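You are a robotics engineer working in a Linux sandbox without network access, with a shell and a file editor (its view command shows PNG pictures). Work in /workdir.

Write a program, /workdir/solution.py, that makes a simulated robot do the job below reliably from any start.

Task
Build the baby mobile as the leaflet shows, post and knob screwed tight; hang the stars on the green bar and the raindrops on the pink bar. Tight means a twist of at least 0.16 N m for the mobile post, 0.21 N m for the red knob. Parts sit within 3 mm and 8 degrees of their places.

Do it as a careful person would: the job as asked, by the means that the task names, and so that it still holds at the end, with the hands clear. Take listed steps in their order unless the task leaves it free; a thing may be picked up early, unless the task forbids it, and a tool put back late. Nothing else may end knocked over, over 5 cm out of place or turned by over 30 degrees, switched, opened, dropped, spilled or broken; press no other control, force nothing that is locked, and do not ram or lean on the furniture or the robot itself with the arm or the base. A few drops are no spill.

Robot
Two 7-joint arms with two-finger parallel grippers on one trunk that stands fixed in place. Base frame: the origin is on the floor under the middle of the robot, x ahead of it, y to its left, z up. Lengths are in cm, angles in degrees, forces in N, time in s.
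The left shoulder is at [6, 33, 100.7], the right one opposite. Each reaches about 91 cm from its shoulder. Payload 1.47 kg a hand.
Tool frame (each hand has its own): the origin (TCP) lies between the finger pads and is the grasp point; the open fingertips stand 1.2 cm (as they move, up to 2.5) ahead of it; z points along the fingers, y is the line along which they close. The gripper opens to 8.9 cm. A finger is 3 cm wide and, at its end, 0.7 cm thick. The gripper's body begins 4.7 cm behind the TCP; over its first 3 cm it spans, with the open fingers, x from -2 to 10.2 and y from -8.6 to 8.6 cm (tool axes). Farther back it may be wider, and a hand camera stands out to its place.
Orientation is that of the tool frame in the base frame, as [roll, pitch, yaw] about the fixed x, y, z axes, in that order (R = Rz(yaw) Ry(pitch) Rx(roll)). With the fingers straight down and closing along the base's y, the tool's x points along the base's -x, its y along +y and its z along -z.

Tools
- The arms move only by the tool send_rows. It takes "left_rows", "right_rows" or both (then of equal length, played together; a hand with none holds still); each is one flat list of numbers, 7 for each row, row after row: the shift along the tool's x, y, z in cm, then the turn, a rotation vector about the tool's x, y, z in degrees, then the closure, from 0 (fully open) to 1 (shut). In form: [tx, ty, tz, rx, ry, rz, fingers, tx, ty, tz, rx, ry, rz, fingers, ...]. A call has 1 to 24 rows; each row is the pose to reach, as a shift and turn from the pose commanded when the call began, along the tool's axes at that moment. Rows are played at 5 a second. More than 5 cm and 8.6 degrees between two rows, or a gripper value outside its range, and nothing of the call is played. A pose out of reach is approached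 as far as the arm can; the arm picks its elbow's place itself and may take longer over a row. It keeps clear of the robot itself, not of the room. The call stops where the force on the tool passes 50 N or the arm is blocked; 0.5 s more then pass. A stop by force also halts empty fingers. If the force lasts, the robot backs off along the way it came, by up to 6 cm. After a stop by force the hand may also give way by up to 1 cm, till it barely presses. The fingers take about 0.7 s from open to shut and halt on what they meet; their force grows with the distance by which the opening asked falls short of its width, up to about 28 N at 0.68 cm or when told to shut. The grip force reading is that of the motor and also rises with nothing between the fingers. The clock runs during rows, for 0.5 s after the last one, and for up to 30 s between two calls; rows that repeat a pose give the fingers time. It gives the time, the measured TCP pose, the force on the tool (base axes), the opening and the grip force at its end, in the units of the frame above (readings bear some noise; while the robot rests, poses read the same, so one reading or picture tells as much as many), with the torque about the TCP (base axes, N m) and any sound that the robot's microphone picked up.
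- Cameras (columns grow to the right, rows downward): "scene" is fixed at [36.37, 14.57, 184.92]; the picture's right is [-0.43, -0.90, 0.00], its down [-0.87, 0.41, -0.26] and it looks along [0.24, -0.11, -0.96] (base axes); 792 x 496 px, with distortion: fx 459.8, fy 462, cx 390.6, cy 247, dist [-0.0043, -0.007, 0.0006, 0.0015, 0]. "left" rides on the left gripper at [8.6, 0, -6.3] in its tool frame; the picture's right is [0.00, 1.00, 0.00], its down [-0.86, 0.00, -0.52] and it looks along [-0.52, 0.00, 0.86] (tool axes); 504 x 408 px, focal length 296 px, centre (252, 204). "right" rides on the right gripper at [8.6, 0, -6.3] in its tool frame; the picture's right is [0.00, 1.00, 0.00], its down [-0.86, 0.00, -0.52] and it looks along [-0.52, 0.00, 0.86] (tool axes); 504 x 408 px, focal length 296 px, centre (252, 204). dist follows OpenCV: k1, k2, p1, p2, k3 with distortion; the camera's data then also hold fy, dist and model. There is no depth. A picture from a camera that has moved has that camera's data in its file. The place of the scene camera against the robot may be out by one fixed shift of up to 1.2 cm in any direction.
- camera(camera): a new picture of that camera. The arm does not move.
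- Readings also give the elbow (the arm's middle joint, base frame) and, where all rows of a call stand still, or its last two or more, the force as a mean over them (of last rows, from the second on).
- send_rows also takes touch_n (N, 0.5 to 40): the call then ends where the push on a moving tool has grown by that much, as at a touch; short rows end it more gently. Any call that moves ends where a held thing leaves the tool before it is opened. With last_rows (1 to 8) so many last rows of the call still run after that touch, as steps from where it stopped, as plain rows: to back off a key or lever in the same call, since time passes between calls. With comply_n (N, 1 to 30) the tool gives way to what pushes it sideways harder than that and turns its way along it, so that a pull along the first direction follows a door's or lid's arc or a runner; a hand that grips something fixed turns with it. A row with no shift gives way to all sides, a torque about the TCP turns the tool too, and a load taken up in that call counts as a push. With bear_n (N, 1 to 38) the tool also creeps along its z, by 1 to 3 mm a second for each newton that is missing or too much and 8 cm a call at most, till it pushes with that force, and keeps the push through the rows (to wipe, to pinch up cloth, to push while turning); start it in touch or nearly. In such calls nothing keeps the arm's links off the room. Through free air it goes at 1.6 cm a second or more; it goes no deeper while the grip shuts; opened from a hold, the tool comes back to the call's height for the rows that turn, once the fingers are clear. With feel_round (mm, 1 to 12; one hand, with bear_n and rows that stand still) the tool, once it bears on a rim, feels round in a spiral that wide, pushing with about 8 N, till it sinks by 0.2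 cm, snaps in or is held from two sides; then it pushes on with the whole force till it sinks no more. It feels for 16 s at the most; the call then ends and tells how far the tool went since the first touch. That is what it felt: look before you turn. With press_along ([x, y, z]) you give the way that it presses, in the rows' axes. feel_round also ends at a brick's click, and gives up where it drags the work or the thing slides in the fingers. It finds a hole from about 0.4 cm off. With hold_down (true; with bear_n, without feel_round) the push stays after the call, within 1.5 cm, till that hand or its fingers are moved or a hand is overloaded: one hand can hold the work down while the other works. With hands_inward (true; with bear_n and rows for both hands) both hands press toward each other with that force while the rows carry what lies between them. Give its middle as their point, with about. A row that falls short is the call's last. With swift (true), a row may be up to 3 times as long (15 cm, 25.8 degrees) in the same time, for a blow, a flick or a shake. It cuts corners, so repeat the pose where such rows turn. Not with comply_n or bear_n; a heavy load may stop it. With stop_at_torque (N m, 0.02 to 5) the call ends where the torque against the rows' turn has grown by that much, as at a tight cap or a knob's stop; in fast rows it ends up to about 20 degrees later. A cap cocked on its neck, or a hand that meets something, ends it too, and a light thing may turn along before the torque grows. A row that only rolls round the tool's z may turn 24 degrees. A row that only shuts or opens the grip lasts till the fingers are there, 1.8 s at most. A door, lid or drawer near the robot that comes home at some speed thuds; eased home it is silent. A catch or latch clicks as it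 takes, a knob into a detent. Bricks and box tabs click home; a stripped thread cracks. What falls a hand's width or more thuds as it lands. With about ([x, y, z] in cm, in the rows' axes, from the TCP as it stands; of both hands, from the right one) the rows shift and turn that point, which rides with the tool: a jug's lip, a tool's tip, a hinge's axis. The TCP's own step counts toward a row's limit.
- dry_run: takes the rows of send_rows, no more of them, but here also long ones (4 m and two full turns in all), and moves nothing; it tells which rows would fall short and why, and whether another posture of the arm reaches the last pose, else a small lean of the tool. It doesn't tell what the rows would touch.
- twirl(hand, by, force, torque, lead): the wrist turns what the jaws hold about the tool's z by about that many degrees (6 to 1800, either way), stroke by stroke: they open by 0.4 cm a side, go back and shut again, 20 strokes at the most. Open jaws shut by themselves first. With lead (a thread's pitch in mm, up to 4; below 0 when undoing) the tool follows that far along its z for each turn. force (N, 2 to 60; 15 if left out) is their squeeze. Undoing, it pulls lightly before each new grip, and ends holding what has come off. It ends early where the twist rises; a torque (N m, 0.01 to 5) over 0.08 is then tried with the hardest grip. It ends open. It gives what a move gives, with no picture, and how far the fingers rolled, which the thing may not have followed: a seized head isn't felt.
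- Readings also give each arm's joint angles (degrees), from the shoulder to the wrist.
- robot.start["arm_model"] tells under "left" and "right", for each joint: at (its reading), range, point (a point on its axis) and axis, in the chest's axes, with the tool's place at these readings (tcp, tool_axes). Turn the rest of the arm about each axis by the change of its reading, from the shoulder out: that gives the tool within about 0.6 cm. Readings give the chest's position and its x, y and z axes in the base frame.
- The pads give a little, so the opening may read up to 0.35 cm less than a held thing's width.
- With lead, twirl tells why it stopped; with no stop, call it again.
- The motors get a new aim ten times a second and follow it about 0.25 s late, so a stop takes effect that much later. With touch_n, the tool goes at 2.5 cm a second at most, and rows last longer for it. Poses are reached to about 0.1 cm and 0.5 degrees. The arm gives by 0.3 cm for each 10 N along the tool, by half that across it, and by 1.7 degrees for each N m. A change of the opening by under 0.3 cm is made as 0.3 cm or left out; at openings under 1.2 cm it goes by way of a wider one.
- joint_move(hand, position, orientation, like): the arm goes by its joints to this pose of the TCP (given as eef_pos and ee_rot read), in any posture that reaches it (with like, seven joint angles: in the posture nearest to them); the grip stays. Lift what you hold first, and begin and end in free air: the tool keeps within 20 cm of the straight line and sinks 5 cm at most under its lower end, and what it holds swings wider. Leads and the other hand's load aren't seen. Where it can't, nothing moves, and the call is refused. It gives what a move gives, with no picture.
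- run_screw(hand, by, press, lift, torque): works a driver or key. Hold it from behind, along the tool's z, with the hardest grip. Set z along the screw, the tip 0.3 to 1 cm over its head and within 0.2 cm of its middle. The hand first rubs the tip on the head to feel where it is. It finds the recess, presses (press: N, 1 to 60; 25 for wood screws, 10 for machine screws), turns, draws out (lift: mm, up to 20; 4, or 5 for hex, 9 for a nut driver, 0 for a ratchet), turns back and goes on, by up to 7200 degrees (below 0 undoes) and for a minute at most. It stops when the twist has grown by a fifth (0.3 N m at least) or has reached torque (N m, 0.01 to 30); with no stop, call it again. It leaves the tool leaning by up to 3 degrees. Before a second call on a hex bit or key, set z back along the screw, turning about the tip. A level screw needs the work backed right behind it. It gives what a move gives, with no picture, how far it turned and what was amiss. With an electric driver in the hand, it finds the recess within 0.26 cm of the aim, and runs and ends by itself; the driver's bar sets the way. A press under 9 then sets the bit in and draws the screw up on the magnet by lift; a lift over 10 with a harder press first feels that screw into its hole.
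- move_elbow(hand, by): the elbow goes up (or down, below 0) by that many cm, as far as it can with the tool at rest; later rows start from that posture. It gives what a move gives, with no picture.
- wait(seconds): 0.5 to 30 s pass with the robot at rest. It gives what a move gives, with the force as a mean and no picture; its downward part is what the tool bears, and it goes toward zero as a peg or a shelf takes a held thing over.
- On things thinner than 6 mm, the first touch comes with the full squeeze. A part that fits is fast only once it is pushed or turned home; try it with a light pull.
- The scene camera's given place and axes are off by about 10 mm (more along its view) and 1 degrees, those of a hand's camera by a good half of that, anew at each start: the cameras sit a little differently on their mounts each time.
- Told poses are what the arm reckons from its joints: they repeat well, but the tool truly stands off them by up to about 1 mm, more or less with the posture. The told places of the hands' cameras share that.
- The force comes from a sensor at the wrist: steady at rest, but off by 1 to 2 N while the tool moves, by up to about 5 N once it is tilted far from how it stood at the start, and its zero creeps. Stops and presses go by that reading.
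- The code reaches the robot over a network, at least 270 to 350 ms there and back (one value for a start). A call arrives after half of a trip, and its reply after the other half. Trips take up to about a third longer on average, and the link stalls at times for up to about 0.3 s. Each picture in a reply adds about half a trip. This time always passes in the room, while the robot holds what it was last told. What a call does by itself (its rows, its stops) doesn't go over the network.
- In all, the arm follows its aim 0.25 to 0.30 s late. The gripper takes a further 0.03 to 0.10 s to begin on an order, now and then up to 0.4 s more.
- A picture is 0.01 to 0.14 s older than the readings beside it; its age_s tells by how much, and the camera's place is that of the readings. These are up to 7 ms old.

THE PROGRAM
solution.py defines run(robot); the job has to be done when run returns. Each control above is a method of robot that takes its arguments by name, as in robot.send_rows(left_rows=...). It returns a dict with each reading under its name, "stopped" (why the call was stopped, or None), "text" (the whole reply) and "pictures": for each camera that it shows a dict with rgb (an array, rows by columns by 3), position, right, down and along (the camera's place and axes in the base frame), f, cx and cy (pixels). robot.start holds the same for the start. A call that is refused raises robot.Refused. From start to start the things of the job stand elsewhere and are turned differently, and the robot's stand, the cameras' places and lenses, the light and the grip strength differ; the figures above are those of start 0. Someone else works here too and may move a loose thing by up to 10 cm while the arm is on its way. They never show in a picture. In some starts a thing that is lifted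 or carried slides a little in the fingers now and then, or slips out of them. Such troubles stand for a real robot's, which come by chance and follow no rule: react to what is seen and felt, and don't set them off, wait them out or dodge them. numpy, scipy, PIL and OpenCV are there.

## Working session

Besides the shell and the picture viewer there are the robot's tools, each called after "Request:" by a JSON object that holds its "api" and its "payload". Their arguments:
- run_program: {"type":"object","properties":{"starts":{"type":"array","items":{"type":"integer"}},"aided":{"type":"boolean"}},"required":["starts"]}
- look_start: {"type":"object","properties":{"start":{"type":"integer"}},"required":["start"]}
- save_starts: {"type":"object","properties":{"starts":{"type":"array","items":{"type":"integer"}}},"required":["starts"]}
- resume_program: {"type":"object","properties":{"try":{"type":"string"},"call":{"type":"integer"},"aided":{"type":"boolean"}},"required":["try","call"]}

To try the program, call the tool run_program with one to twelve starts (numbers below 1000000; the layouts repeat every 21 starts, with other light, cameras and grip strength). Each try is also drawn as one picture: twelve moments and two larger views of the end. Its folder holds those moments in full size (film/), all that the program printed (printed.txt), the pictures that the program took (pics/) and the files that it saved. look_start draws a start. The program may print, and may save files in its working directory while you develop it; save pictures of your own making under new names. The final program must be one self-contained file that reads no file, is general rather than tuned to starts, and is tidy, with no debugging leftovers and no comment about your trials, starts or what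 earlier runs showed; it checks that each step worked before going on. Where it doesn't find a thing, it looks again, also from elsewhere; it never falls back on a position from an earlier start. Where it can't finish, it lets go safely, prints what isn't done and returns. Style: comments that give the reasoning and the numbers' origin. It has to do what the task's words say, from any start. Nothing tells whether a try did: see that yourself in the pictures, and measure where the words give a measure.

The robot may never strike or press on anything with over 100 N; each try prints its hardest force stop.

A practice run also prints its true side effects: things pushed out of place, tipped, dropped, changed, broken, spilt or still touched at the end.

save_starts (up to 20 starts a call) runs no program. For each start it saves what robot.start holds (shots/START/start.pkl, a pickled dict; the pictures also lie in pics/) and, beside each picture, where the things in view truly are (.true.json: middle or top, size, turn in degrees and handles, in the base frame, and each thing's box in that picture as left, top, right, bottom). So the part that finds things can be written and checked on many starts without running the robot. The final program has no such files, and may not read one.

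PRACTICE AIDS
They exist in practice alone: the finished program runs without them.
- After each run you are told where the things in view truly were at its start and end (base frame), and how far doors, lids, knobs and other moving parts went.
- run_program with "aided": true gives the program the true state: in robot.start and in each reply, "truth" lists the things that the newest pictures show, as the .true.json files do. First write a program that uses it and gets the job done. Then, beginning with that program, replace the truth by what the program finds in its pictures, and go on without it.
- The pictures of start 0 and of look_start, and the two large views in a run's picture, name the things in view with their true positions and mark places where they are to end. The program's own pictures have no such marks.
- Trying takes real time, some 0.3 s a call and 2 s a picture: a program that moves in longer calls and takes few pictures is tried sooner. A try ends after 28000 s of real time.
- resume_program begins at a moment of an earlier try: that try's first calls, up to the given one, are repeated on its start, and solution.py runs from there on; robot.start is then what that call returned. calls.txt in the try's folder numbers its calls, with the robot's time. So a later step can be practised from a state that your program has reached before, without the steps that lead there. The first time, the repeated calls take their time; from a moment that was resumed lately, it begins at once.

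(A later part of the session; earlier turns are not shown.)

```bash
cd /workdir; ls; wc -l m/*; cat mk.sh; cat m/0_head.py m/1_parts.py
```

```text
m
mk.sh
pics
runs
shots
solution.py
start0
w
   121 m/0_head.py
   275 m/1_parts.py
   381 m/2_vision.py
   343 m/3_arm.py
   225 m/4_bench.py
   334 m/5_handle.py
   466 m/6_job.py
   129 m/9_dev.py
  2274 total
#!/bin/bash
# mk.sh [final]
cd /workdir
if [ "$1" = final ]; then cat m/[0-8]*.py > solution.py; else cat m/[0-9]*.py > solution.py; fi
OMP_NUM_THREADS=1 python -c "import solution" && wc -l solution.py
"""Builds the baby mobile: foot, post, drum, green bar, pink bar, knob, stars, raindrops.

Every part has a solid model. Its outline is fitted to the edges in the pictures, on the table,
in the fingers and on the mobile. A small planner chooses arm, grip and path from those poses.
Each step looks, acts and checks; one that did not work is begun again from a fresh look.

Units are cm, degrees, N and N m. A pose is a 4 x 4 matrix; most functions also take stacks.
"""
import contextlib
import copy
import functools
import itertools
from collections import namedtuple

import cv2
import numpy as np
from scipy.spatial import ConvexHull, cKDTree
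from scipy.spatial.transform import Rotation

TABLE = 74.0  # height of the table top
X, Y, Z = np.eye(3)


class Trouble(Exception):
    """An attempt did not work; its step may be begun again from a fresh look."""


# ---------------------------------------------------------------- geometry

def norm(v):
    return np.linalg.norm(v, axis=-1)


def unit(v):
    return v / np.maximum(norm(v), 1e-9)[..., None]


def ramp(value, zero, one):
    return np.clip((value - zero) / (one - zero), 0, 1)


def wrap(angle, period=360):
    return (angle + period / 2) % period - period / 2


def shift(offset):
    offset = np.asarray(offset, float)
    pose = np.tile(np.eye(4), offset.shape[:-1] + (1, 1))
    pose[..., :3, 3] = offset
    return pose


def turn(rotation_vector):
    vector = np.asarray(rotation_vector, float)
    pose = shift(np.zeros_like(vector))
    pose[..., :3, :3] = Rotation.from_rotvec(vector, degrees=True).as_matrix()
    return pose


def turns(axis, angles):
    return turn(np.outer(angles, axis))


def swing(pose, point, rotation_vector):
    """The pose after a turn about a point, both in the outer frame."""
    return shift(point) @ turn(rotation_vector) @ shift(-point) @ pose


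def frame(z, x, origin=(0, 0, 0)):
    z = unit(np.asarray(z, float))
    y = unit(np.cross(z, x))
    pose = shift(origin)
    pose[:3, :3] = np.column_stack([np.cross(y, z), y, z])
    return pose


def place(pose):
    return pose[..., :3, 3]


def rotation_vector(pose):
    return Rotation.from_matrix(pose[..., :3, :3]).as_rotvec(degrees=True)


def carry(pose, points):
    """Points of the pose's own frame, in the outer frame."""
    return points @ np.swapaxes(pose[..., :3, :3], -1, -2) + place(pose)[..., None, :]


def heading(v):
    return np.degrees(np.arctan2(v[..., 1], v[..., 0]))


def toward(angle):
    return np.array([np.cos(np.radians(angle)), np.sin(np.radians(angle)), 0])


def angle_between(a, b):
    return np.degrees(np.arccos(np.clip(np.sum(unit(a) * unit(b), -1), -1, 1)))


def thin(points, cell):
    """Indices of one point for each grid cell."""
    return np.unique(np.floor(points / cell).astype(int), axis=0, return_index=True)[1]


def grid(reach, cell):
    """Points of a level square grid round the origin."""
    steps = np.arange(-reach, reach, cell)
    return np.stack(np.meshgrid(steps, steps, [0.0]), -1).reshape(-1, 3)


def level_distance(a, b):
    return norm((a - b)[..., :2])


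inverse = np.linalg.inv


def alike(a, b, distance, angle):
    return norm(place(a) - place(b)) < distance and norm(rotation_vector(a @ inverse(b))) < angle


# ---------------------------------------------------------------- solid models

class Piece:
    """A convex solid of one colour, with sample points along its edges and on its faces."""

    def __init__(self, colour, corners):
        corners = np.asarray(corners, float)
        hull = ConvexHull(corners)
        self.colour, self.corners = colour, corners
        self.centre = corners.mean(0)
        self.radius = norm(corners - self.centre).max()
        self.planes = hull.equations[thin(hull.equations + 5e-5, 1e-4)]
        edges, skin = [], []
        for i, (triangle, neighbours) in enumerate(zip(hull.simplices, hull.neighbors)):
            for k, j in enumerate(neighbours):
                if i < j and hull.equations[i, :3] @ hull.equations[j, :3] < 0.99999:
                    a, b = corners[np.delete(triangle, k)]
                    count = int(norm(b - a) / 0.25) + 1
                    rest = np.r_[unit(b - a), self.centre, hull.equations[i], hull.equations[j]]
                    points = a + np.outer((np.arange(count) + 0.5) / count, b - a)
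                    edges.append(np.c_[points, np.tile(rest, (count, 1))])
            a, b, c = corners[triangle]
            u, v = np.meshgrid(*(np.linspace(0, 1, int(norm(side) / 0.5) + 2)
                                 for side in (b - a, c - a)))
            inside = u + v <= 1
            skin.append(a + np.outer(u[inside], b - a) + np.outer(v[inside], c - a))
        self.edges = np.vstack(edges)  # point, direction, piece's centre, the two faces' planes
        self.skin = np.vstack(skin)


def box(colour, xs, ys, zs):
    return Piece(colour, list(itertools.product(xs, ys, zs)))


def lathe(colour, profile, axis=Z, sides=24):
    """A round piece from (radius, position along the axis) pairs."""
    spokes = carry(turns(axis, np.arange(sides) * 360 / sides), Y[None])[:, 0]
    return Piece(colour, np.vstack([r * spokes + h * axis for r, h in profile]))


def hole(radius, height):
    """The mouth of a hole, drawn as a thin disc on its face."""
    return lathe('hole', [(radius, height - 0.01), (radius, height + 0.01)])


# A place to grip: the pads close along the axis, and the fingertips reach past the point by an
# overlap between least and most. The planner prefers grips of low cost.
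Grip = namedtuple('Grip', 'point axis width least most cost')
SAME, SPINS = np.eye(4)[None], turns(Z, range(0, 360, 15))


class Shape:
    """A kind of part.

    rests: turns that lay it on a stable side, those that suit the job better first.
    twins: turns that leave it as it was.
    """

    def __init__(self, colour, pieces, rests=SAME, twins=SAME, grips=()):
        self.colour, self.pieces, self.twins, self.grips = colour, pieces, twins, grips
        self.corners = np.vstack([p.corners for p in pieces])
        self.centre = (self.corners.min(0) + self.corners.max(0)) / 2
        self.radius = norm(self.corners - self.centre).max()
        self.edges = np.vstack([p.edges for p in pieces])
        self.edge_colours = np.concatenate([[p.colour] * len(p.edges) for p in pieces])
        skin = np.vstack([p.skin for p in pieces])
        self.skin = skin[thin(skin, 0.5)]
        rests = np.array(rests) @ shift(-self.centre)
        self.rests = shift(np.outer(-carry(rests, self.corners)[..., 2].min(1), Z)) @ rests

    def distance(self, points):
        """How far the points are outside it: exact off its faces, a little short off its edges."""
        return np.min([(points @ p.planes[:, :3].T + p.planes[:, 3]).max(-1) for p in self.pieces], 0)

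    def plus(self, other, pose, colour=None):
        """This shape with another one added to it."""
        added = [Piece(colour or p.colour, carry(pose, p.corners)) for p in other.pieces]
        return Shape(self.colour, self.pieces + added)

    def rest_of(self, pose):
        """The number of the rest that is nearest to this pose."""
        ups = (pose @ self.twins)[:, 2, :3]
        return int((ups @ self.rests[:, 2, :3].T).max(0).argmax())


def cross_bar(colour, notch):
    """A bar along x; its half-depth notch is on top (notch = 1) or underneath (-1)."""
    def block(xs, zs):  # with its long edges rounded
        return Piece(colour, [*itertools.product(xs, (-1.2, 1.2), np.multiply(zs, 0.88)),
                              *itertools.product(xs, (-1.12, 1.12), zs)])

    pieces = [block((-1.225, 1.225), (0, -0.8 * notch)), hole(0.55, 0), hole(0.55, -0.8 * notch)]
    bead = [(0.43, 12.53), (0.7, 12.88), (0.71, 13.36), (0.3, 13.8)]
    for end in (-1, 1):
        pieces += [block((1.225 * end, 10 * end), (-0.8, 0.8)), lathe('wood', bead, X * end, 12),
                   lathe('wood', [(0.43, 10), (0.43, 12.6)], X * end, 12)]
    # 3.4 cm off the middle the fingers clear the other bar and leave the hole in view.
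    grips = [Grip(X * x, axis, width, -0.1, 0.9, x / 3 - 1) for x in (3.4, 5.8, 8.3)
             for axis, width in ((Y, 2.4), (Z, 1.6))]
    return Shape(colour, pieces, turns(X, (0, 90, 180)), turns(Z, (0, 180)), grips)


def ornament(colour, polygons, middle, edge_rests, body_grips):
    """An ornament cut from 1.6 cm board: its ring round the z axis, its body toward -x."""
    ring = [[r * toward(b) for r in (1.15, 1.8) for b in (a, a + 15)] for a in range(0, 360, 15)]
    pieces = [Piece(colour, [corner + z * Z for corner in polygon for z in (-0.8, 0.8)])
              for polygon in ring + polygons]
    rests = [np.eye(4)] + [frame(-toward(a), Z).T for a in edge_rests]
    grips = [Grip(0 * X, toward(90 + a), 3.6, -0.1, 0.9, abs(a) / 40) for a in range(-45, 46, 15)]
    grips += [Grip(middle, Z, 1.6, 0, 1.2, 1)] + body_grips
    return Shape(colour, pieces, rests, turns(X, (0, 180)), grips)


def star():
    middle = -4.17 * X
    arm = ((0, 0), (1.6, -36), (2.78, -3.5), (2.78, 3.5), (1.6, 36))
    arms = [[middle + r * toward(a + b) for r, b in arm] for a in range(0, 360, 72)]
    # One pad takes a point, the other the two points opposite; they reach farther than they look.
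    grips = [Grip(middle + 0.29 * toward(a), toward(a), 5.45, -0.1, 0.9, 2.5) for a in (72, -72)]
    return ornament('yellow', arms, middle, (180, 108), grips)


def raindrop():
    middle = -5.45 * X
    outline = [middle + 2.3 * toward(a) for a in range(60, 301, 10)]
    outline += [-1.65 * X + y * Y for y in (-0.5, 0.5)]
    grips = [Grip(middle, toward(90 + a), 4.6, -0.1, 0.9, 0.8) for a in (-15, 0, 15)]
    return ornament('blue', [outline], middle, (82,), grips)


# Outer sizes are those of the parts; the inner ones were measured in close pictures of them.
FOOT = Shape('wood', [lathe('wood', [(7.5, 0), (7.52, 2.0), (7.2, 2.4)], sides=64),
                      lathe('steel', [(0.4, 2.4), (0.4, 3.7)], sides=12)],
             twins=SPINS, grips=[Grip(3.2 * Z, Y, 0.8, -0.25, 0.55, 0)])
# Lying, the post rests on its base and the end of its shaft. From above, the fingers only reach
# the shaft's last centimetre before the stud meets the palm.
POST = Shape('wood', [lathe('wood', [(2.2, 0), (2.2, 1.7), (1.25, 3.0)], sides=32),
                      lathe('wood', [(1.25, 3.0), (1.25, 17.0)]),
                      lathe('wood', [(0.5, 17.0), (0.5, 21.5)], sides=16),
                      lathe('steel', [(0.37, 21.5), (0.37, 22.8)], sides=12)],
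             turns(Y, (0, 93.5)), SPINS,
             [Grip(Z * h, Y, 2.5, 0.35, 1.2, abs(h - 9) / 8) for h in (4.6, 7, 9.5, 12, 14.5)]
             + [Grip(Z * 16.45, Y, 2.5, 0.5, 0.55, 1.5), Grip(Z, Y, 4.4, 0.2, 1.2, 2)])
DRUM = Shape('white', [lathe('shade', [(2.8, -1.45), (2.8, 1.45)], sides=40),
                       *(lathe('white', [(2.8, z), (2.8, 0.98 * z)], sides=40) for z in (-1.5, 1.5)),
                       hole(0.55, 1.5), hole(0.55, -1.5)],
             turns(Y, (0, 90)), np.vstack([SPINS, turn(180 * Y) @ SPINS]),
             [Grip(0 * Z, Y, 5.6, -0.3, 0.9, 0)])
KNOB = Shape('red', [lathe('red', [(1.03, -1.4), (1.6, -0.8), (1.6, 0.67), (0.85, 1.4)]),
                     hole(0.42, -1.4)],
             turns(Y, (0, 90, 180)), SPINS, [Grip(0 * Z, Y, 3.2, 0, 0.6, 0), Grip(0 * Z, Z, 2.8, 0.4, 1.0, 1)])
GREEN, PINK, STAR, RAINDROP = cross_bar('green', 1), cross_bar('pink', -1), star(), raindrop()
# The leaflet is a 42 cm sheet that leans back over its base; its lower edge is the x axis.
LEAN = np.tan(np.radians(30))
LEAFLET = Shape('paper', [Piece('paper', [(x, y + (z - 0.3) * LEAN, z) for x in (-21, 21)
                                          for y in (0, 0.1) for z in (0.3, 26.5)]),
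                          box('mask', (-21, 21), (0.8, 19.3), (0, 0.1))])

# Where each part belongs in the foot's frame, from stacking their heights. The pegs are free from
# 10 to 12.6 cm, and a ring hangs with its middle 0.72 cm under its peg's axis.
PLAY = 0.72
HUNG = turns(Z, (0, 180, 90, 270)) @ frame(X, Z, (11.3, 0, 23.2 - PLAY))
PLACES = {POST: [shift(2.4 * Z)], DRUM: [shift(20.9 * Z)], GREEN: [shift(23.2 * Z)],
          PINK: [shift(23.2 * Z) @ turn(90 * Z)], KNOB: [shift(25.4 * Z)],
          STAR: HUNG[:2], RAINDROP: HUNG[2:]}
# The room that the mobile takes up, whichever way its bars point.
ENVELOPE = Shape('mask', [lathe('mask', [(radius, low), (radius, high)])
                          for radius, low, high in ((7.5, 0, 2.4), (2.2, 0, 26.8), (13.8, 22.4, 24))])


class Body:
    """A thing and where it is: in the base frame or, while it is held, in its tool's frame."""

    def __init__(self, name, shape, pose=None, holder=None):
        self.name, self.shape, self.pose, self.holder = name, shape, pose, holder
        self.sure = False  # whether a hand's camera has seen it there

    def at(self, pose):
        return Body(self.name, self.shape, pose, self.holder)

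    def seen_from(self, view):
        """Its pose in the base frame at the time of that picture."""
        return view.tool @ self.pose if self.holder else self.pose

    @property
    def middle(self):
        return carry(self.pose, self.shape.centre[None])[0]

    @property
    def height(self):
        """Of its lowest point over the table."""
        return carry(self.pose, self.shape.corners)[:, 2].min() - TABLE

    def laid_flat(self):
        """As it would lie on the table, on the stable side that is nearest to its pose."""
        ups = (self.shape.rests[:, None] @ self.shape.twins)[..., 2, :3].reshape(-1, 3) @ self.pose[:3, :3].T
        up = ups[ups[:, 2].argmax()]
        level = self.at(swing(self.pose, self.middle, unit(np.cross(up, Z)) * angle_between(up, Z)))
        return self.at(shift(-level.height * Z) @ level.pose)


# ---------------------------------------------------------------- the hand's own shape

OPEN = 8.88  # widest opening
PAD = 1.5    # half a finger's width


def fingertip(gap):
    """How far the fingertips stand ahead of the TCP: the linkage draws them back as it opens."""
    return np.interp(gap, (0, 1.3, 2.7, 4.5, 6.2, OPEN), (2.44, 2.51, 2.53, 2.39, 2.1, 1.26))


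# Each finger as its camera sees it, from the pad's face and the tip; fitted to many pictures.
# Pieces of the colour 'mask' only hide things.
FINGERS = [Shape('black', [box('black', (-1.61, 1.61), (side * 0.055, side * 0.67), (-3.0, -0.44)),
                           box('black', (-1.39, 1.39), (side * -0.025, side * 0.055), (-5.5, -0.35)),
                           box('mask', (-1.3, 1.75), (side * 0.055, side * 1.0), (-6.5, -2.3)),
                           box('mask', (-1.0, 2.0), (side * 0.3, side * 4.5), (-8.0, -4.0))])
           for side in (-1, 1)]


def hand_balls(gap):
    """Balls (x, y, z, radius) in the tool frame that fill the hand at this opening."""
    tip, balls = fingertip(gap), []
    knuckle = np.array([np.interp(gap, (1.8, OPEN), ends) for ends in ((4.6, 7.2), (-4.7, -6.8))])
    for side in (-1, 1):
        balls += [(x, side * (gap / 2 + y), tip, 0) for x in (-PAD, PAD) for y in (0, 0.7)]
        for xs, depths, r in (((-1.15, 0, 1.15), (0.35, 1.0), 0.35),
                              ((-0.85, 0.85), (1.7, 2.7, 3.7), 0.65)):
            balls += [(x, side * (gap / 2 + r), tip - d, r) for x in xs for d in depths]
        for y, z in np.linspace((gap / 2 + 1.6, tip - 5), knuckle, 3):
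            balls.append((0, side * y, z, 1.5))
        balls += [(0, side * 2.8, -7.3, 2.6), (0, side * 1.6, -11.5, 3.8)]
    balls += [(0, 0, -7.3, 2.6), (-4.3, 0, -10.2, 2.5), (9.2, 0, -8.3, 2.1), (6.3, 0, -10.2, 1.5)]
    return np.array(balls + [(0, 0, z, 4.2) for z in (-16, -20, -24)])


class Holds(namedtuple('Holds', 'poses widths prices')):
    """Ways to hold a part: the tool's poses in the part's frame, and the widths between the pads."""

    def where(self, choice):
        return Holds(*(field[choice] for field in self))

    def dearer(self, extra):
        """With these prices added: the cheapest first, and those of infinite price left out."""
        prices = self.prices + extra
        order = np.argsort(prices)[:np.isfinite(prices).sum()]
        return Holds(self.poses, self.widths, prices).where(order)

    @property
    def count(self):
        return len(self.prices)


@functools.cache
def holds_of(shape):
    """Each grip from every side, at several depths, in the pads' middle or toward their edges."""
    around = (turns(Y, range(0, 360, 15))[:, None] @ turns(Z, (0, 180))).reshape(-1, 4, 4)
    found = []
    for grip in shape.grips:
        facing = X if grip.axis @ Z else Z
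        base = frame(facing, np.cross(grip.axis, facing), grip.point)
        balls = hand_balls(grip.width + 0.6)
        for overlap in np.arange(grip.most, grip.least - 0.01, -0.2):
            for aside in (0, -0.8, 0.8):
                poses = base @ around @ shift((aside, 0, overlap - fingertip(grip.width)))
                poses = poses[(shape.distance(carry(poses, balls[:, :3])) - balls[:, 3]).min(1) > 0.19]
                # A part's origin is its hole, which the camera should see.
                hidden = ramp(-place(inverse(poses))[:, 0], 1, 3)
                prices = grip.cost + 2 * (grip.most - overlap) + 0.8 * abs(aside) + hidden
                found += [(twin @ poses, np.full(len(poses), grip.width), prices) for twin in shape.twins]
    holds = Holds(*map(np.concatenate, zip(*found)))
    return holds.where(thin(holds.poses.reshape(-1, 16) + 0.0123, 0.05))
```

```bash
cd /workdir; cat m/2_vision.py
```

```text
# ---------------------------------------------------------------- pictures

# Hue (middle, half-width) and the saturation at which a colour starts and is sure, once the table
# has been balanced to grey. Pink is washed out to pale lilac where the light glances off it.
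HUES = {'wood': (34, 13, 0.22, 0.38), 'yellow': (50, 9, 0.30, 0.50), 'green': (120, 30, 0.15, 0.35),
        'blue': (205, 20, 0.22, 0.42), 'pink': (325, 26, 0.08, 0.25), 'red': (2, 11, 0.35, 0.58)}


def tint(colour, rgb):
    """How much each pixel looks like that colour, from 0 to 1; the table is (1, 1, 1)."""
    hue, saturation, value = np.moveaxis(cv2.cvtColor(rgb, cv2.COLOR_RGB2HSV), -1, 0)
    if colour in HUES:
        middle, width, faint, sure = HUES[colour]
        return (ramp(np.abs(wrap(hue - middle)), width + 5, width - 3)
                * ramp(saturation, faint, sure) * ramp(value, 0.1, 0.25))
    if colour == 'ink':
        return ramp(saturation, 0.25, 0.45)
    if colour == 'black':
        return ramp(value, 0.7, 0.3)
    if colour == 'grey':
        return ramp(saturation, 0.2, 0.1) * ramp(value, 0.3, 0.5) * ramp(value, 1.45, 1.25)
    # Upright paper catches less light than the white drum's top.
    return ramp(saturation, 0.3, 0.2) * ramp(value, 1.03, 1.2 if colour == 'paper' else 1.4)


def in_work_area(points, nearest=40, farthest=115, spread=72):
    """Whether points lie in the sector ahead of the robot where its table can be."""
    distance = norm(points[..., :2])
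    return (distance > nearest) & (distance < farthest) & (np.abs(heading(points)) < spread)


class Camera:
    """A camera's pose in the frame that carries it: as told, and a correction that is fitted."""

    def __init__(self, picture, carrier=np.eye(4)):
        self.told = inverse(carrier) @ frame(picture['along'], picture['right'], picture['position'])
        self.error = np.eye(4)


class View:
    """One picture, with the pose of the tool that took it and that tool's fingers."""

    def __init__(self, picture, camera, tool=np.eye(4), fingers=()):
        self.camera, self.tool, self.fingers = camera, tool, list(fingers)
        self.matrix = np.array([[picture['f'], 0, picture['cx'] - 0.5],
                                [0, picture.get('fy', picture['f']), picture['cy'] - 0.5], [0, 0, 1]])
        self.rgb = picture['rgb'].astype(np.float32)
        if 'dist' in picture:
            self.rgb = cv2.undistort(self.rgb, self.matrix, np.asarray(picture['dist']))
        self.size = np.array(self.rgb.shape[1::-1])
        self.rgb /= np.float32(self.table_colour())

    def without_fingers(self):
        view = copy.copy(self)
        view.fingers = []
        return view

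    def table_colour(self):
        """The grey table shows this picture's colour cast and exposure."""
        pixels = np.mgrid[:self.size[0]:4, :self.size[1]:4].reshape(2, -1).T
        rays, eye = self.rays(pixels) @ self.pose[:3, :3].T, place(self.pose)
        spots = eye + rays * ((TABLE - eye[2]) / np.minimum(rays[:, 2:], -1e-3))
        on_table = in_work_area(spots, 58, 95, 55)
        colours = self.rgb[pixels[:, 1], pixels[:, 0]][on_table if on_table.mean() > 0.1 else ...]
        colours = np.vstack([colours[colours.min(1) > 45], (128, 128, 128)])
        hues, cast = colours / colours.mean(1, keepdims=True), np.ones(3)
        for spread in (0.25, 0.12, 0.06):
            distance = norm(hues - cast)
            grey = distance <= max(spread, distance.min())
            cast = np.median(hues[grey], 0)
        return cast * np.median(colours[grey].mean(1))

    @property
    def pose(self):
        return self.tool @ self.camera.told @ self.camera.error

    def pixels(self, local):
        """Pixels of points in the camera's frame; those behind it land outside the picture."""
        scaled = local / np.maximum(local[..., 2:], 1e-3)
        return np.where(local[..., 2:] > 1, (scaled @ self.matrix.T)[..., :2], -1e4)

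    def project(self, points):
        return self.pixels(carry(inverse(self.pose), points))

    def rays(self, pixels):
        """Rays in the camera's frame, each of depth 1."""
        return np.c_[pixels, np.ones(len(pixels))] @ inverse(self.matrix).T

    def inside(self, pixels, border=5):
        return ((pixels > border) & (pixels < self.size - 1 - border)).all(-1)

    def sample(self, layer, points):
        """A layer's values at the points' pixels; zero outside the picture."""
        column, row = np.moveaxis(np.clip(self.project(points) + 1.5, 0, self.size + 1).astype(int), -1, 0)
        return np.pad(layer, 1)[row, column]

    def uncovered(self, bodies):
        """1 for the pixels that show neither these bodies nor the fingers."""
        layer = np.ones(self.rgb.shape[:2], np.float32)
        for body in (*bodies, *self.fingers):
            for piece in body.shape.pieces:
                local = carry(inverse(self.pose) @ body.seen_from(self), piece.corners)
                if local[:, 2].max() > 1.5:
                    pixels = self.pixels(np.maximum(local, (-np.inf, -np.inf, 1.5)))
                    cv2.fillConvexPoly(layer, cv2.convexHull(np.int32(pixels + 0.5)), 0)
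        return layer

    def cast(self, pixels, bodies):
        """Depth and colour of the first piece along each pixel's ray."""
        rays = self.rays(pixels)
        depth, colour = np.full(len(rays), np.inf), np.full(len(rays), '', 'U8')
        for body in (*bodies, *self.fingers):
            to_body = inverse(body.seen_from(self)) @ self.pose
            eye, ways = place(to_body), rays @ to_body[:3, :3].T
            lines = unit(ways)

            def passing(solid):
                offset = solid.centre - eye
                return np.flatnonzero(offset @ offset - (lines @ offset) ** 2 < solid.radius ** 2)

            for piece in body.shape.pieces if len(passing(body.shape)) else ():
                near = passing(piece)
                slope = ways[near] @ piece.planes[:, :3].T + 1e-12
                reach = -(piece.planes[:, :3] @ eye + piece.planes[:, 3]) / slope
                enter = np.where(slope < 0, reach, 0).max(1)
                hit = (enter < np.where(slope > 0, reach, np.inf).min(1)) & (enter < depth[near])
                depth[near[hit]], colour[near[hit]] = enter[hit], piece.colour
        return depth, colour


# ---------------------------------------------------------------- fitting outlines to edges

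class Outline:
    """Points of a body's outline that a view should show, each with the colours on its two sides."""

    def __init__(self, view, body, others):
        self.view, self.body = view, body
        edges, colours = body.shape.edges, body.shape.edge_colours
        eye = np.r_[place(inverse(body.seen_from(view)) @ view.pose), 1]
        rim = ((edges[:, 9:13] @ eye > 0) != (edges[:, 13:17] @ eye > 0)) & (colours != 'mask')
        self.edges, inner = edges[rim], colours[rim]
        local, pixels, normals = self.projected()
        keep = np.flatnonzero(view.inside(pixels))
        keep = keep[thin(np.c_[pixels[keep], np.round(normals[keep]) * 2.5], 2.5)]
        depth, outer = view.cast(pixels[keep] + 1.5 * normals[keep], [body, *others])
        shown = (depth > local[keep, 2] - 0.3) & (outer != inner[keep]) & (outer != 'mask')
        self.edges, self.inner, self.outer = self.edges[keep[shown]], inner[keep[shown]], outer[shown]

    def projected(self):
        """The points in the camera's frame, their pixels, and their outward normals in the picture."""
        pose = inverse(self.view.pose) @ self.body.seen_from(self.view)
        local = carry(pose, self.edges[:, :3])
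        across = np.cross(local, self.edges[:, 3:6] @ pose[:3, :3].T)
        across *= np.sign(np.sum(across * (local - carry(pose, self.edges[:, 6:9])), 1))[:, None]
        return local, self.view.pixels(local), unit(across[:, :2])

    def search(self, reach):
        """Looks for each point's edge within reach (cm) along its normal.

        Returns the points, normals, offsets in pixels, and how convincing each edge is (0 to 1).
        """
        local, pixels, normals = self.projected()
        step = np.maximum(reach * self.view.matrix[0, 0] / np.maximum(local[:, 2], 1) / 12, 0.5)
        along = np.arange(-16, 17) * step[:, None]
        spots = (pixels[:, None] + along[..., None] * normals[:, None]).astype(np.float32)
        rgb = cv2.remap(self.view.rgb, spots[..., 0], spots[..., 1], cv2.INTER_LINEAR,
                        borderMode=cv2.BORDER_REPLICATE)
        # Shading darkens a part's side and the table at its foot, so hue tells more than brightness.
        hues = 1.5 * rgb / (rgb.mean(-1, keepdims=True) + 0.5)
        signal = np.where(np.isin(self.inner, list(HUES))[:, None, None], hues, rgb)
        change = norm(signal[:, 5:-3] - signal[:, 3:-5])
        # The right edge has the part's colour on its inner side only; a hole, on its outer side.
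        fits = np.full(change.shape, 0.7)
        for colour in {*self.inner, *self.outer} & {*HUES, 'white', 'paper', 'black'}:
            score = tint(colour, rgb)
            drop = score[:, :-8] - score[:, 8:]
            fits[self.inner == colour] = drop[self.inner == colour]
            mouth = (self.inner == 'hole') & (self.outer == colour)
            fits[mouth] = 0.5 - 0.5 * drop[mouth]
        merit = np.sqrt(change) * (np.maximum(fits, 0) + 0.15)
        best = (merit * (1 - 0.5 * np.linspace(-1, 1, 25) ** 2)).argmax(1)
        rows = np.arange(len(best))
        window = np.clip(best[:, None] + np.arange(-2, 3), 0, 24)
        weights = change[rows[:, None], window] ** 4 + 1e-12
        offset = ((weights * window).sum(1) / weights.sum(1) - 12) * step
        return local, normals, offset, ramp(merit[rows, best], 0.05, 0.25)


class Fit(namedtuple('Fit', 'body good bad')):
    """A fitted body, and how many of its outline points do and do not lie on an edge."""

    @property
    def support(self):
        return self.good / (self.good + self.bad + 5)

    @property
    def worth(self):
        """For comparing fits of one thing: few misses tell more than many hits."""
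        return self.good ** 0.5 * self.support ** 3


# How far a pose may well be off: three shifts, and three turns about the body's middle.
FIXED = (1e-4,) * 6
LEVEL = (1, 1, 1e-4, 1e-4, 1e-4, 15)  # on the table, as it lay before
LYING = (1, 1, 0.1, 0.7, 0.7, 15)     # on the table
LEANING = (1.5, 1.5, 1, 12, 12, 15)   # on some other part
GRIPPED = (0.6, 0.1, 0.5, 2, 8, 2)    # between the pads, in the tool's axes
STANDING = (1, 1, 0.1, 0.3, 0.3, 10)  # the mobile
UPRIGHT = (1, 1, 0.3, 0.3, 0.3, 1)    # a screw on its stud


def fit(bodies, slacks, views, others=(), reaches=(1.2, 0.6, 0.3, 0.15), camera=None):
    """Moves the bodies' outlines onto the edges in the views, by robust least squares.

    Returns a Fit for each body and leaves the given ones as they are. A camera that is given
    has its error fitted too.
    """
    first, bodies = bodies, [body.at(body.pose) for body in bodies]
    slack = np.r_[np.ravel(slacks), (0.6, 0.6, 0.6, 0.7, 0.7, 0.7) if camera else FIXED]
    for reach in reaches:
        outlines = [(k, Outline(view, body, [b for b in (*bodies, *others) if b is not body]))
                    for k, body in enumerate(bodies) for view in views]
        for _ in range(3):
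            pairs = [(b.middle - a.middle, b.pose @ inverse(a.pose)) for a, b in zip(first, bodies)]
            error = camera.error if camera else np.eye(4)
            moved = np.concatenate([np.r_[offset, rotation_vector(turned)]
                                    for offset, turned in pairs + [(place(error), error)]])
            matrix, vector = np.diag(slack ** -2.0), -moved / slack ** 2
            good, bad = np.zeros((2, len(bodies)))
            for k, outline in outlines:
                if not len(outline.edges):
                    continue
                view, body = outline.view, bodies[k]
                local, normals, offset, merit = outline.search(reach)
                scale = view.matrix[0, 0] / np.maximum(local[:, 2], 1)
                pull = np.c_[normals, -np.sum(normals * local[:, :2], 1) / local[:, 2]] * scale[:, None]
                to_camera = inverse(view.pose) @ body.seen_from(view) @ inverse(body.pose)
                lever = local - carry(to_camera, body.middle[None])
                rows = np.zeros((len(local), len(slack)))
                rows[:, 6 * k:6 * k + 3] = pull @ to_camera[:3, :3]
                rows[:, 6 * k + 3:6 * k + 6] = np.radians(np.cross(lever, pull) @ to_camera[:3, :3])
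                rows[:, -6:] = -np.c_[pull, np.radians(np.cross(local, pull))]
                # Neighbouring points share their errors, so each counts as if it were 2 px off.
                spread = 0.7 + 0.35 * reach * scale
                weight = merit / (1 + (offset / spread) ** 2) ** 2 / (1.3 + spread) ** 2
                matrix += rows.T @ (rows * weight[:, None])
                vector += rows.T @ (offset * weight)
                agree = merit * ramp(np.abs(offset) - 0.04 * scale, 2.0, 1.0)
                good[k] += agree.sum()
                bad[k] += (1 - agree).sum()
            steps = np.linalg.solve(matrix, vector).reshape(-1, 6)
            for body, step in zip(bodies, steps):
                body.pose = shift(step[:3]) @ swing(body.pose, body.middle, step[3:])
            if camera:
                camera.error = camera.error @ shift(steps[-1, :3]) @ turn(steps[-1, 3:])
    return [Fit(*values) for values in zip(bodies, good, bad)]


def refit(body, views, others, reaches=(1.2, 0.6, 0.3, 0.15)):
    """Fits a loose body flat on the table, or on something else if the edges clearly say so."""
    flat = body.laid_flat()
    result, = fit([flat], [LYING], views, others, reaches)
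    if result.support < 0.9 and abs(flat.middle[2] - body.middle[2]) > 0.2:
        raised, = fit([body], [LYING], views, others, reaches)
        result = raised if raised.worth > 1.1 * result.worth else result
    if result.support < 0.9 and len(views) > 1:
        leaning, = fit([body], [LEANING], views, others, (2.0, *reaches))
        if leaning.worth > 1.25 * result.worth and leaning.support > 0.7 and leaning.body.height > -0.25:
            return leaning
    return result


# ---------------------------------------------------------------- finding things

def probes(shape, rest):
    """Points on the top of a resting shape, and points on the table around it."""
    skin = carry(rest, np.vstack([0.85 * p.skin + 0.15 * p.centre for p in shape.pieces
                                  if p.colour == shape.colour]))
    inner = skin[skin[:, 2] > 0.3 * skin[:, 2].max()]
    footprint = carry(rest, shape.skin) * (X + Y)
    cell = max(0.7, shape.radius / 8)
    around = grid(shape.radius + 2 * cell, 0.4)
    outer = around[np.abs(cKDTree(footprint).query(around)[0] - 1.3 * cell) < 0.2]
    return inner[thin(inner, cell)], outer[thin(outer, 1.5 * cell)] + 0.5 * Z


def guesses(view, shape, others, spots):
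    """(score, pose) for ways the shape may lie on the spots: its colour on it, grey round it."""
    shown = view.uncovered(others)
    own, grey = tint(shape.colour, view.rgb) * shown, tint('grey', view.rgb) * shown
    if shape.colour == 'wood':  # the parts are brighter than the table, the furniture's legs darker
        own *= ramp(view.rgb.max(-1), 0.2, 1.0)
    spots = spots[thin(spots, max(0.6, shape.radius / 12))]
    found = []
    for rest in shape.rests:
        inner, outer = probes(shape, rest)
        cross = carry(rest, shape.centre[None]) + 0.9 * np.array([X, Y, -X, -Y, 0 * Z])
        ring = carry(SPINS, np.array([(shape.radius + 1.5) * X]))[:, 0]
        near = spots[view.sample(own, spots[:, None] + cross).max(1) > 0.3]
        near = near[view.sample(grey, near[:, None] + ring).mean(1) > 0.12]
        upright = len(shape.twins) > 2 and abs(rest[2, 2]) > 0.9
        yaws = turns(Z, [0] if upright else np.arange(0, 360, np.clip(100 / shape.radius, 6, 30)))
        scores = np.array([
            view.sample(1.5 * own - 0.5 * shown, near[:, None] + carry(yaw, inner)).mean(1)
            + view.sample(0.5 * grey - own, near[:, None] + carry(yaw, outer)).mean(1) for yaw in yaws])
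        for _ in range(3 if len(near) else 0):
            j, i = np.unravel_index(scores.argmax(), scores.shape)
            found.append((scores[j, i], shift(near[i]) @ yaws[j] @ rest))
            scores[np.ix_(yaws[:, 0, :2] @ yaws[j, 0, :2] > 0, norm(near - near[i]) < shape.radius)] = -1
    return found


def leaflet_guesses(view, shape, others, spots):
    """Its paper is as pale as the robot's arms, so the leaflet is known by its printed pictures."""
    def on_sheet(*rows):  # (height, places across), read off a picture of it
        return np.array([(x, (z - 0.3) * LEAN, z) for z, xs in rows for x in xs])

    printed = on_sheet((19, (-17, -13)), (12.6, (-15, -5, 5, 15)), (9.7, (-15, -5, 5, 15)),
                       (6.3, (-10,)), (4.2, (9, 11)), (2.3, (-10,)))
    blank = on_sheet((2, (-19, -15, -4, 0, 4, 16, 19)), (5.5, (-19, -15, -4, 16, 19)))
    paper, grey = tint('paper', view.rgb) * view.uncovered(others), tint('grey', view.rgb)
    ink = cv2.dilate(tint('ink', view.rgb), np.ones((5, 5), np.uint8))
    spots = spots[thin(spots, 1.0)]
    spots = spots[view.sample(paper, spots + 3 * Z) > 0.2]
    if not len(spots):
        return []
    poses = (shift(spots)[:, None] @ turns(Z, range(-160, -10, 3))).reshape(-1, 4, 4)
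    scores = (view.sample(ink, carry(poses, printed)).mean(1)
              * view.sample(paper * (1 - ink), carry(poses, blank)).mean(1)
              * view.sample(grey, carry(poses, np.outer(range(-18, 19, 6), X) - 2 * Y)).mean(1))
    return [(scores.max() ** (1 / 3), poses[scores.argmax()])]


def locate(body, views, others, spots):
    """The best Fit of the body on any of the spots, or None if it is not in the views."""
    guess = leaflet_guesses if body.shape is LEAFLET else guesses
    found = [each for view in views for each in guess(view, body.shape, others, spots)]
    found.sort(key=lambda each: -each[0])
    best, most, rests = None, 0, []
    reaches = (max(1.2, body.shape.radius / 8), 1.0, 0.5, 0.15)
    for score, pose in found:
        rests.append(body.shape.rest_of(pose))
        if score > max(0.3, 0.6 * found[0][0]) and rests.count(rests[-1]) <= 4:
            result = refit(body.at(pose), views, others, reaches)
            # Some rests differ only in a hole or notch; the usual one wins unless the edges object.
            worth = result.worth * score ** 0.5 * (1 if rests[-1] else 1.1)
            known = any(b.shape is body.shape and norm(b.middle - result.body.middle) < 2 for b in others)
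            if result.support > 0.45 and worth > most and not known:
                best, most = result, worth
    return best


def table_sides(view, points):
    """Half-planes (a, b, c), with a x + b y + c < 0 on the table that the points rest on.

    Its top measures 130 x 72 cm. Each pair of sides is tried at every place round the points, and
    only what lies between all the well-marked pairs counts as table.
    """
    rgb = cv2.GaussianBlur(view.rgb, (0, 0), 0.8)

    def pairs(normal, width):
        along, across = points @ normal, points @ np.cross(Z, normal)
        offsets = np.arange(along.max() - width, along.min(), 0.4)
        line = np.outer(np.linspace(across.min(), across.max(), 60), np.cross(Z, normal)) + TABLE * Z
        marks = np.zeros(len(offsets))
        for side, outward in ((offsets, -0.8), (offsets + width, 0.8)) if len(offsets) else ():
            inner, outer, deep = (np.dstack([view.sample(rgb[..., c], line + np.outer(side + step, normal)[:, None])
                                             for c in range(3)]) for step in (-outward, outward, -4 * outward))
            step = norm(inner - outer) - norm(inner - deep)  # the table itself is plain
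            marks += (ramp(step, 0.02, 0.2) * tint('grey', inner) * outer.any(-1)).mean(1)
        return [(mark, [np.r_[-normal[:2], offset], np.r_[normal[:2], -offset - width]])
                for mark, offset in zip(marks, offsets)]

    def well_marked(found):
        best = max(mark for mark, _ in found)
        return np.vstack([sides for mark, sides in found if mark >= 0.9 * best - 0.08])

    long_sides = well_marked([pair for yaw in range(-60, 61) for pair in pairs(toward(yaw), 72)])
    return np.vstack([long_sides, well_marked(pairs(toward(heading(long_sides[1::2].mean(0)) + 90), 130))])
```

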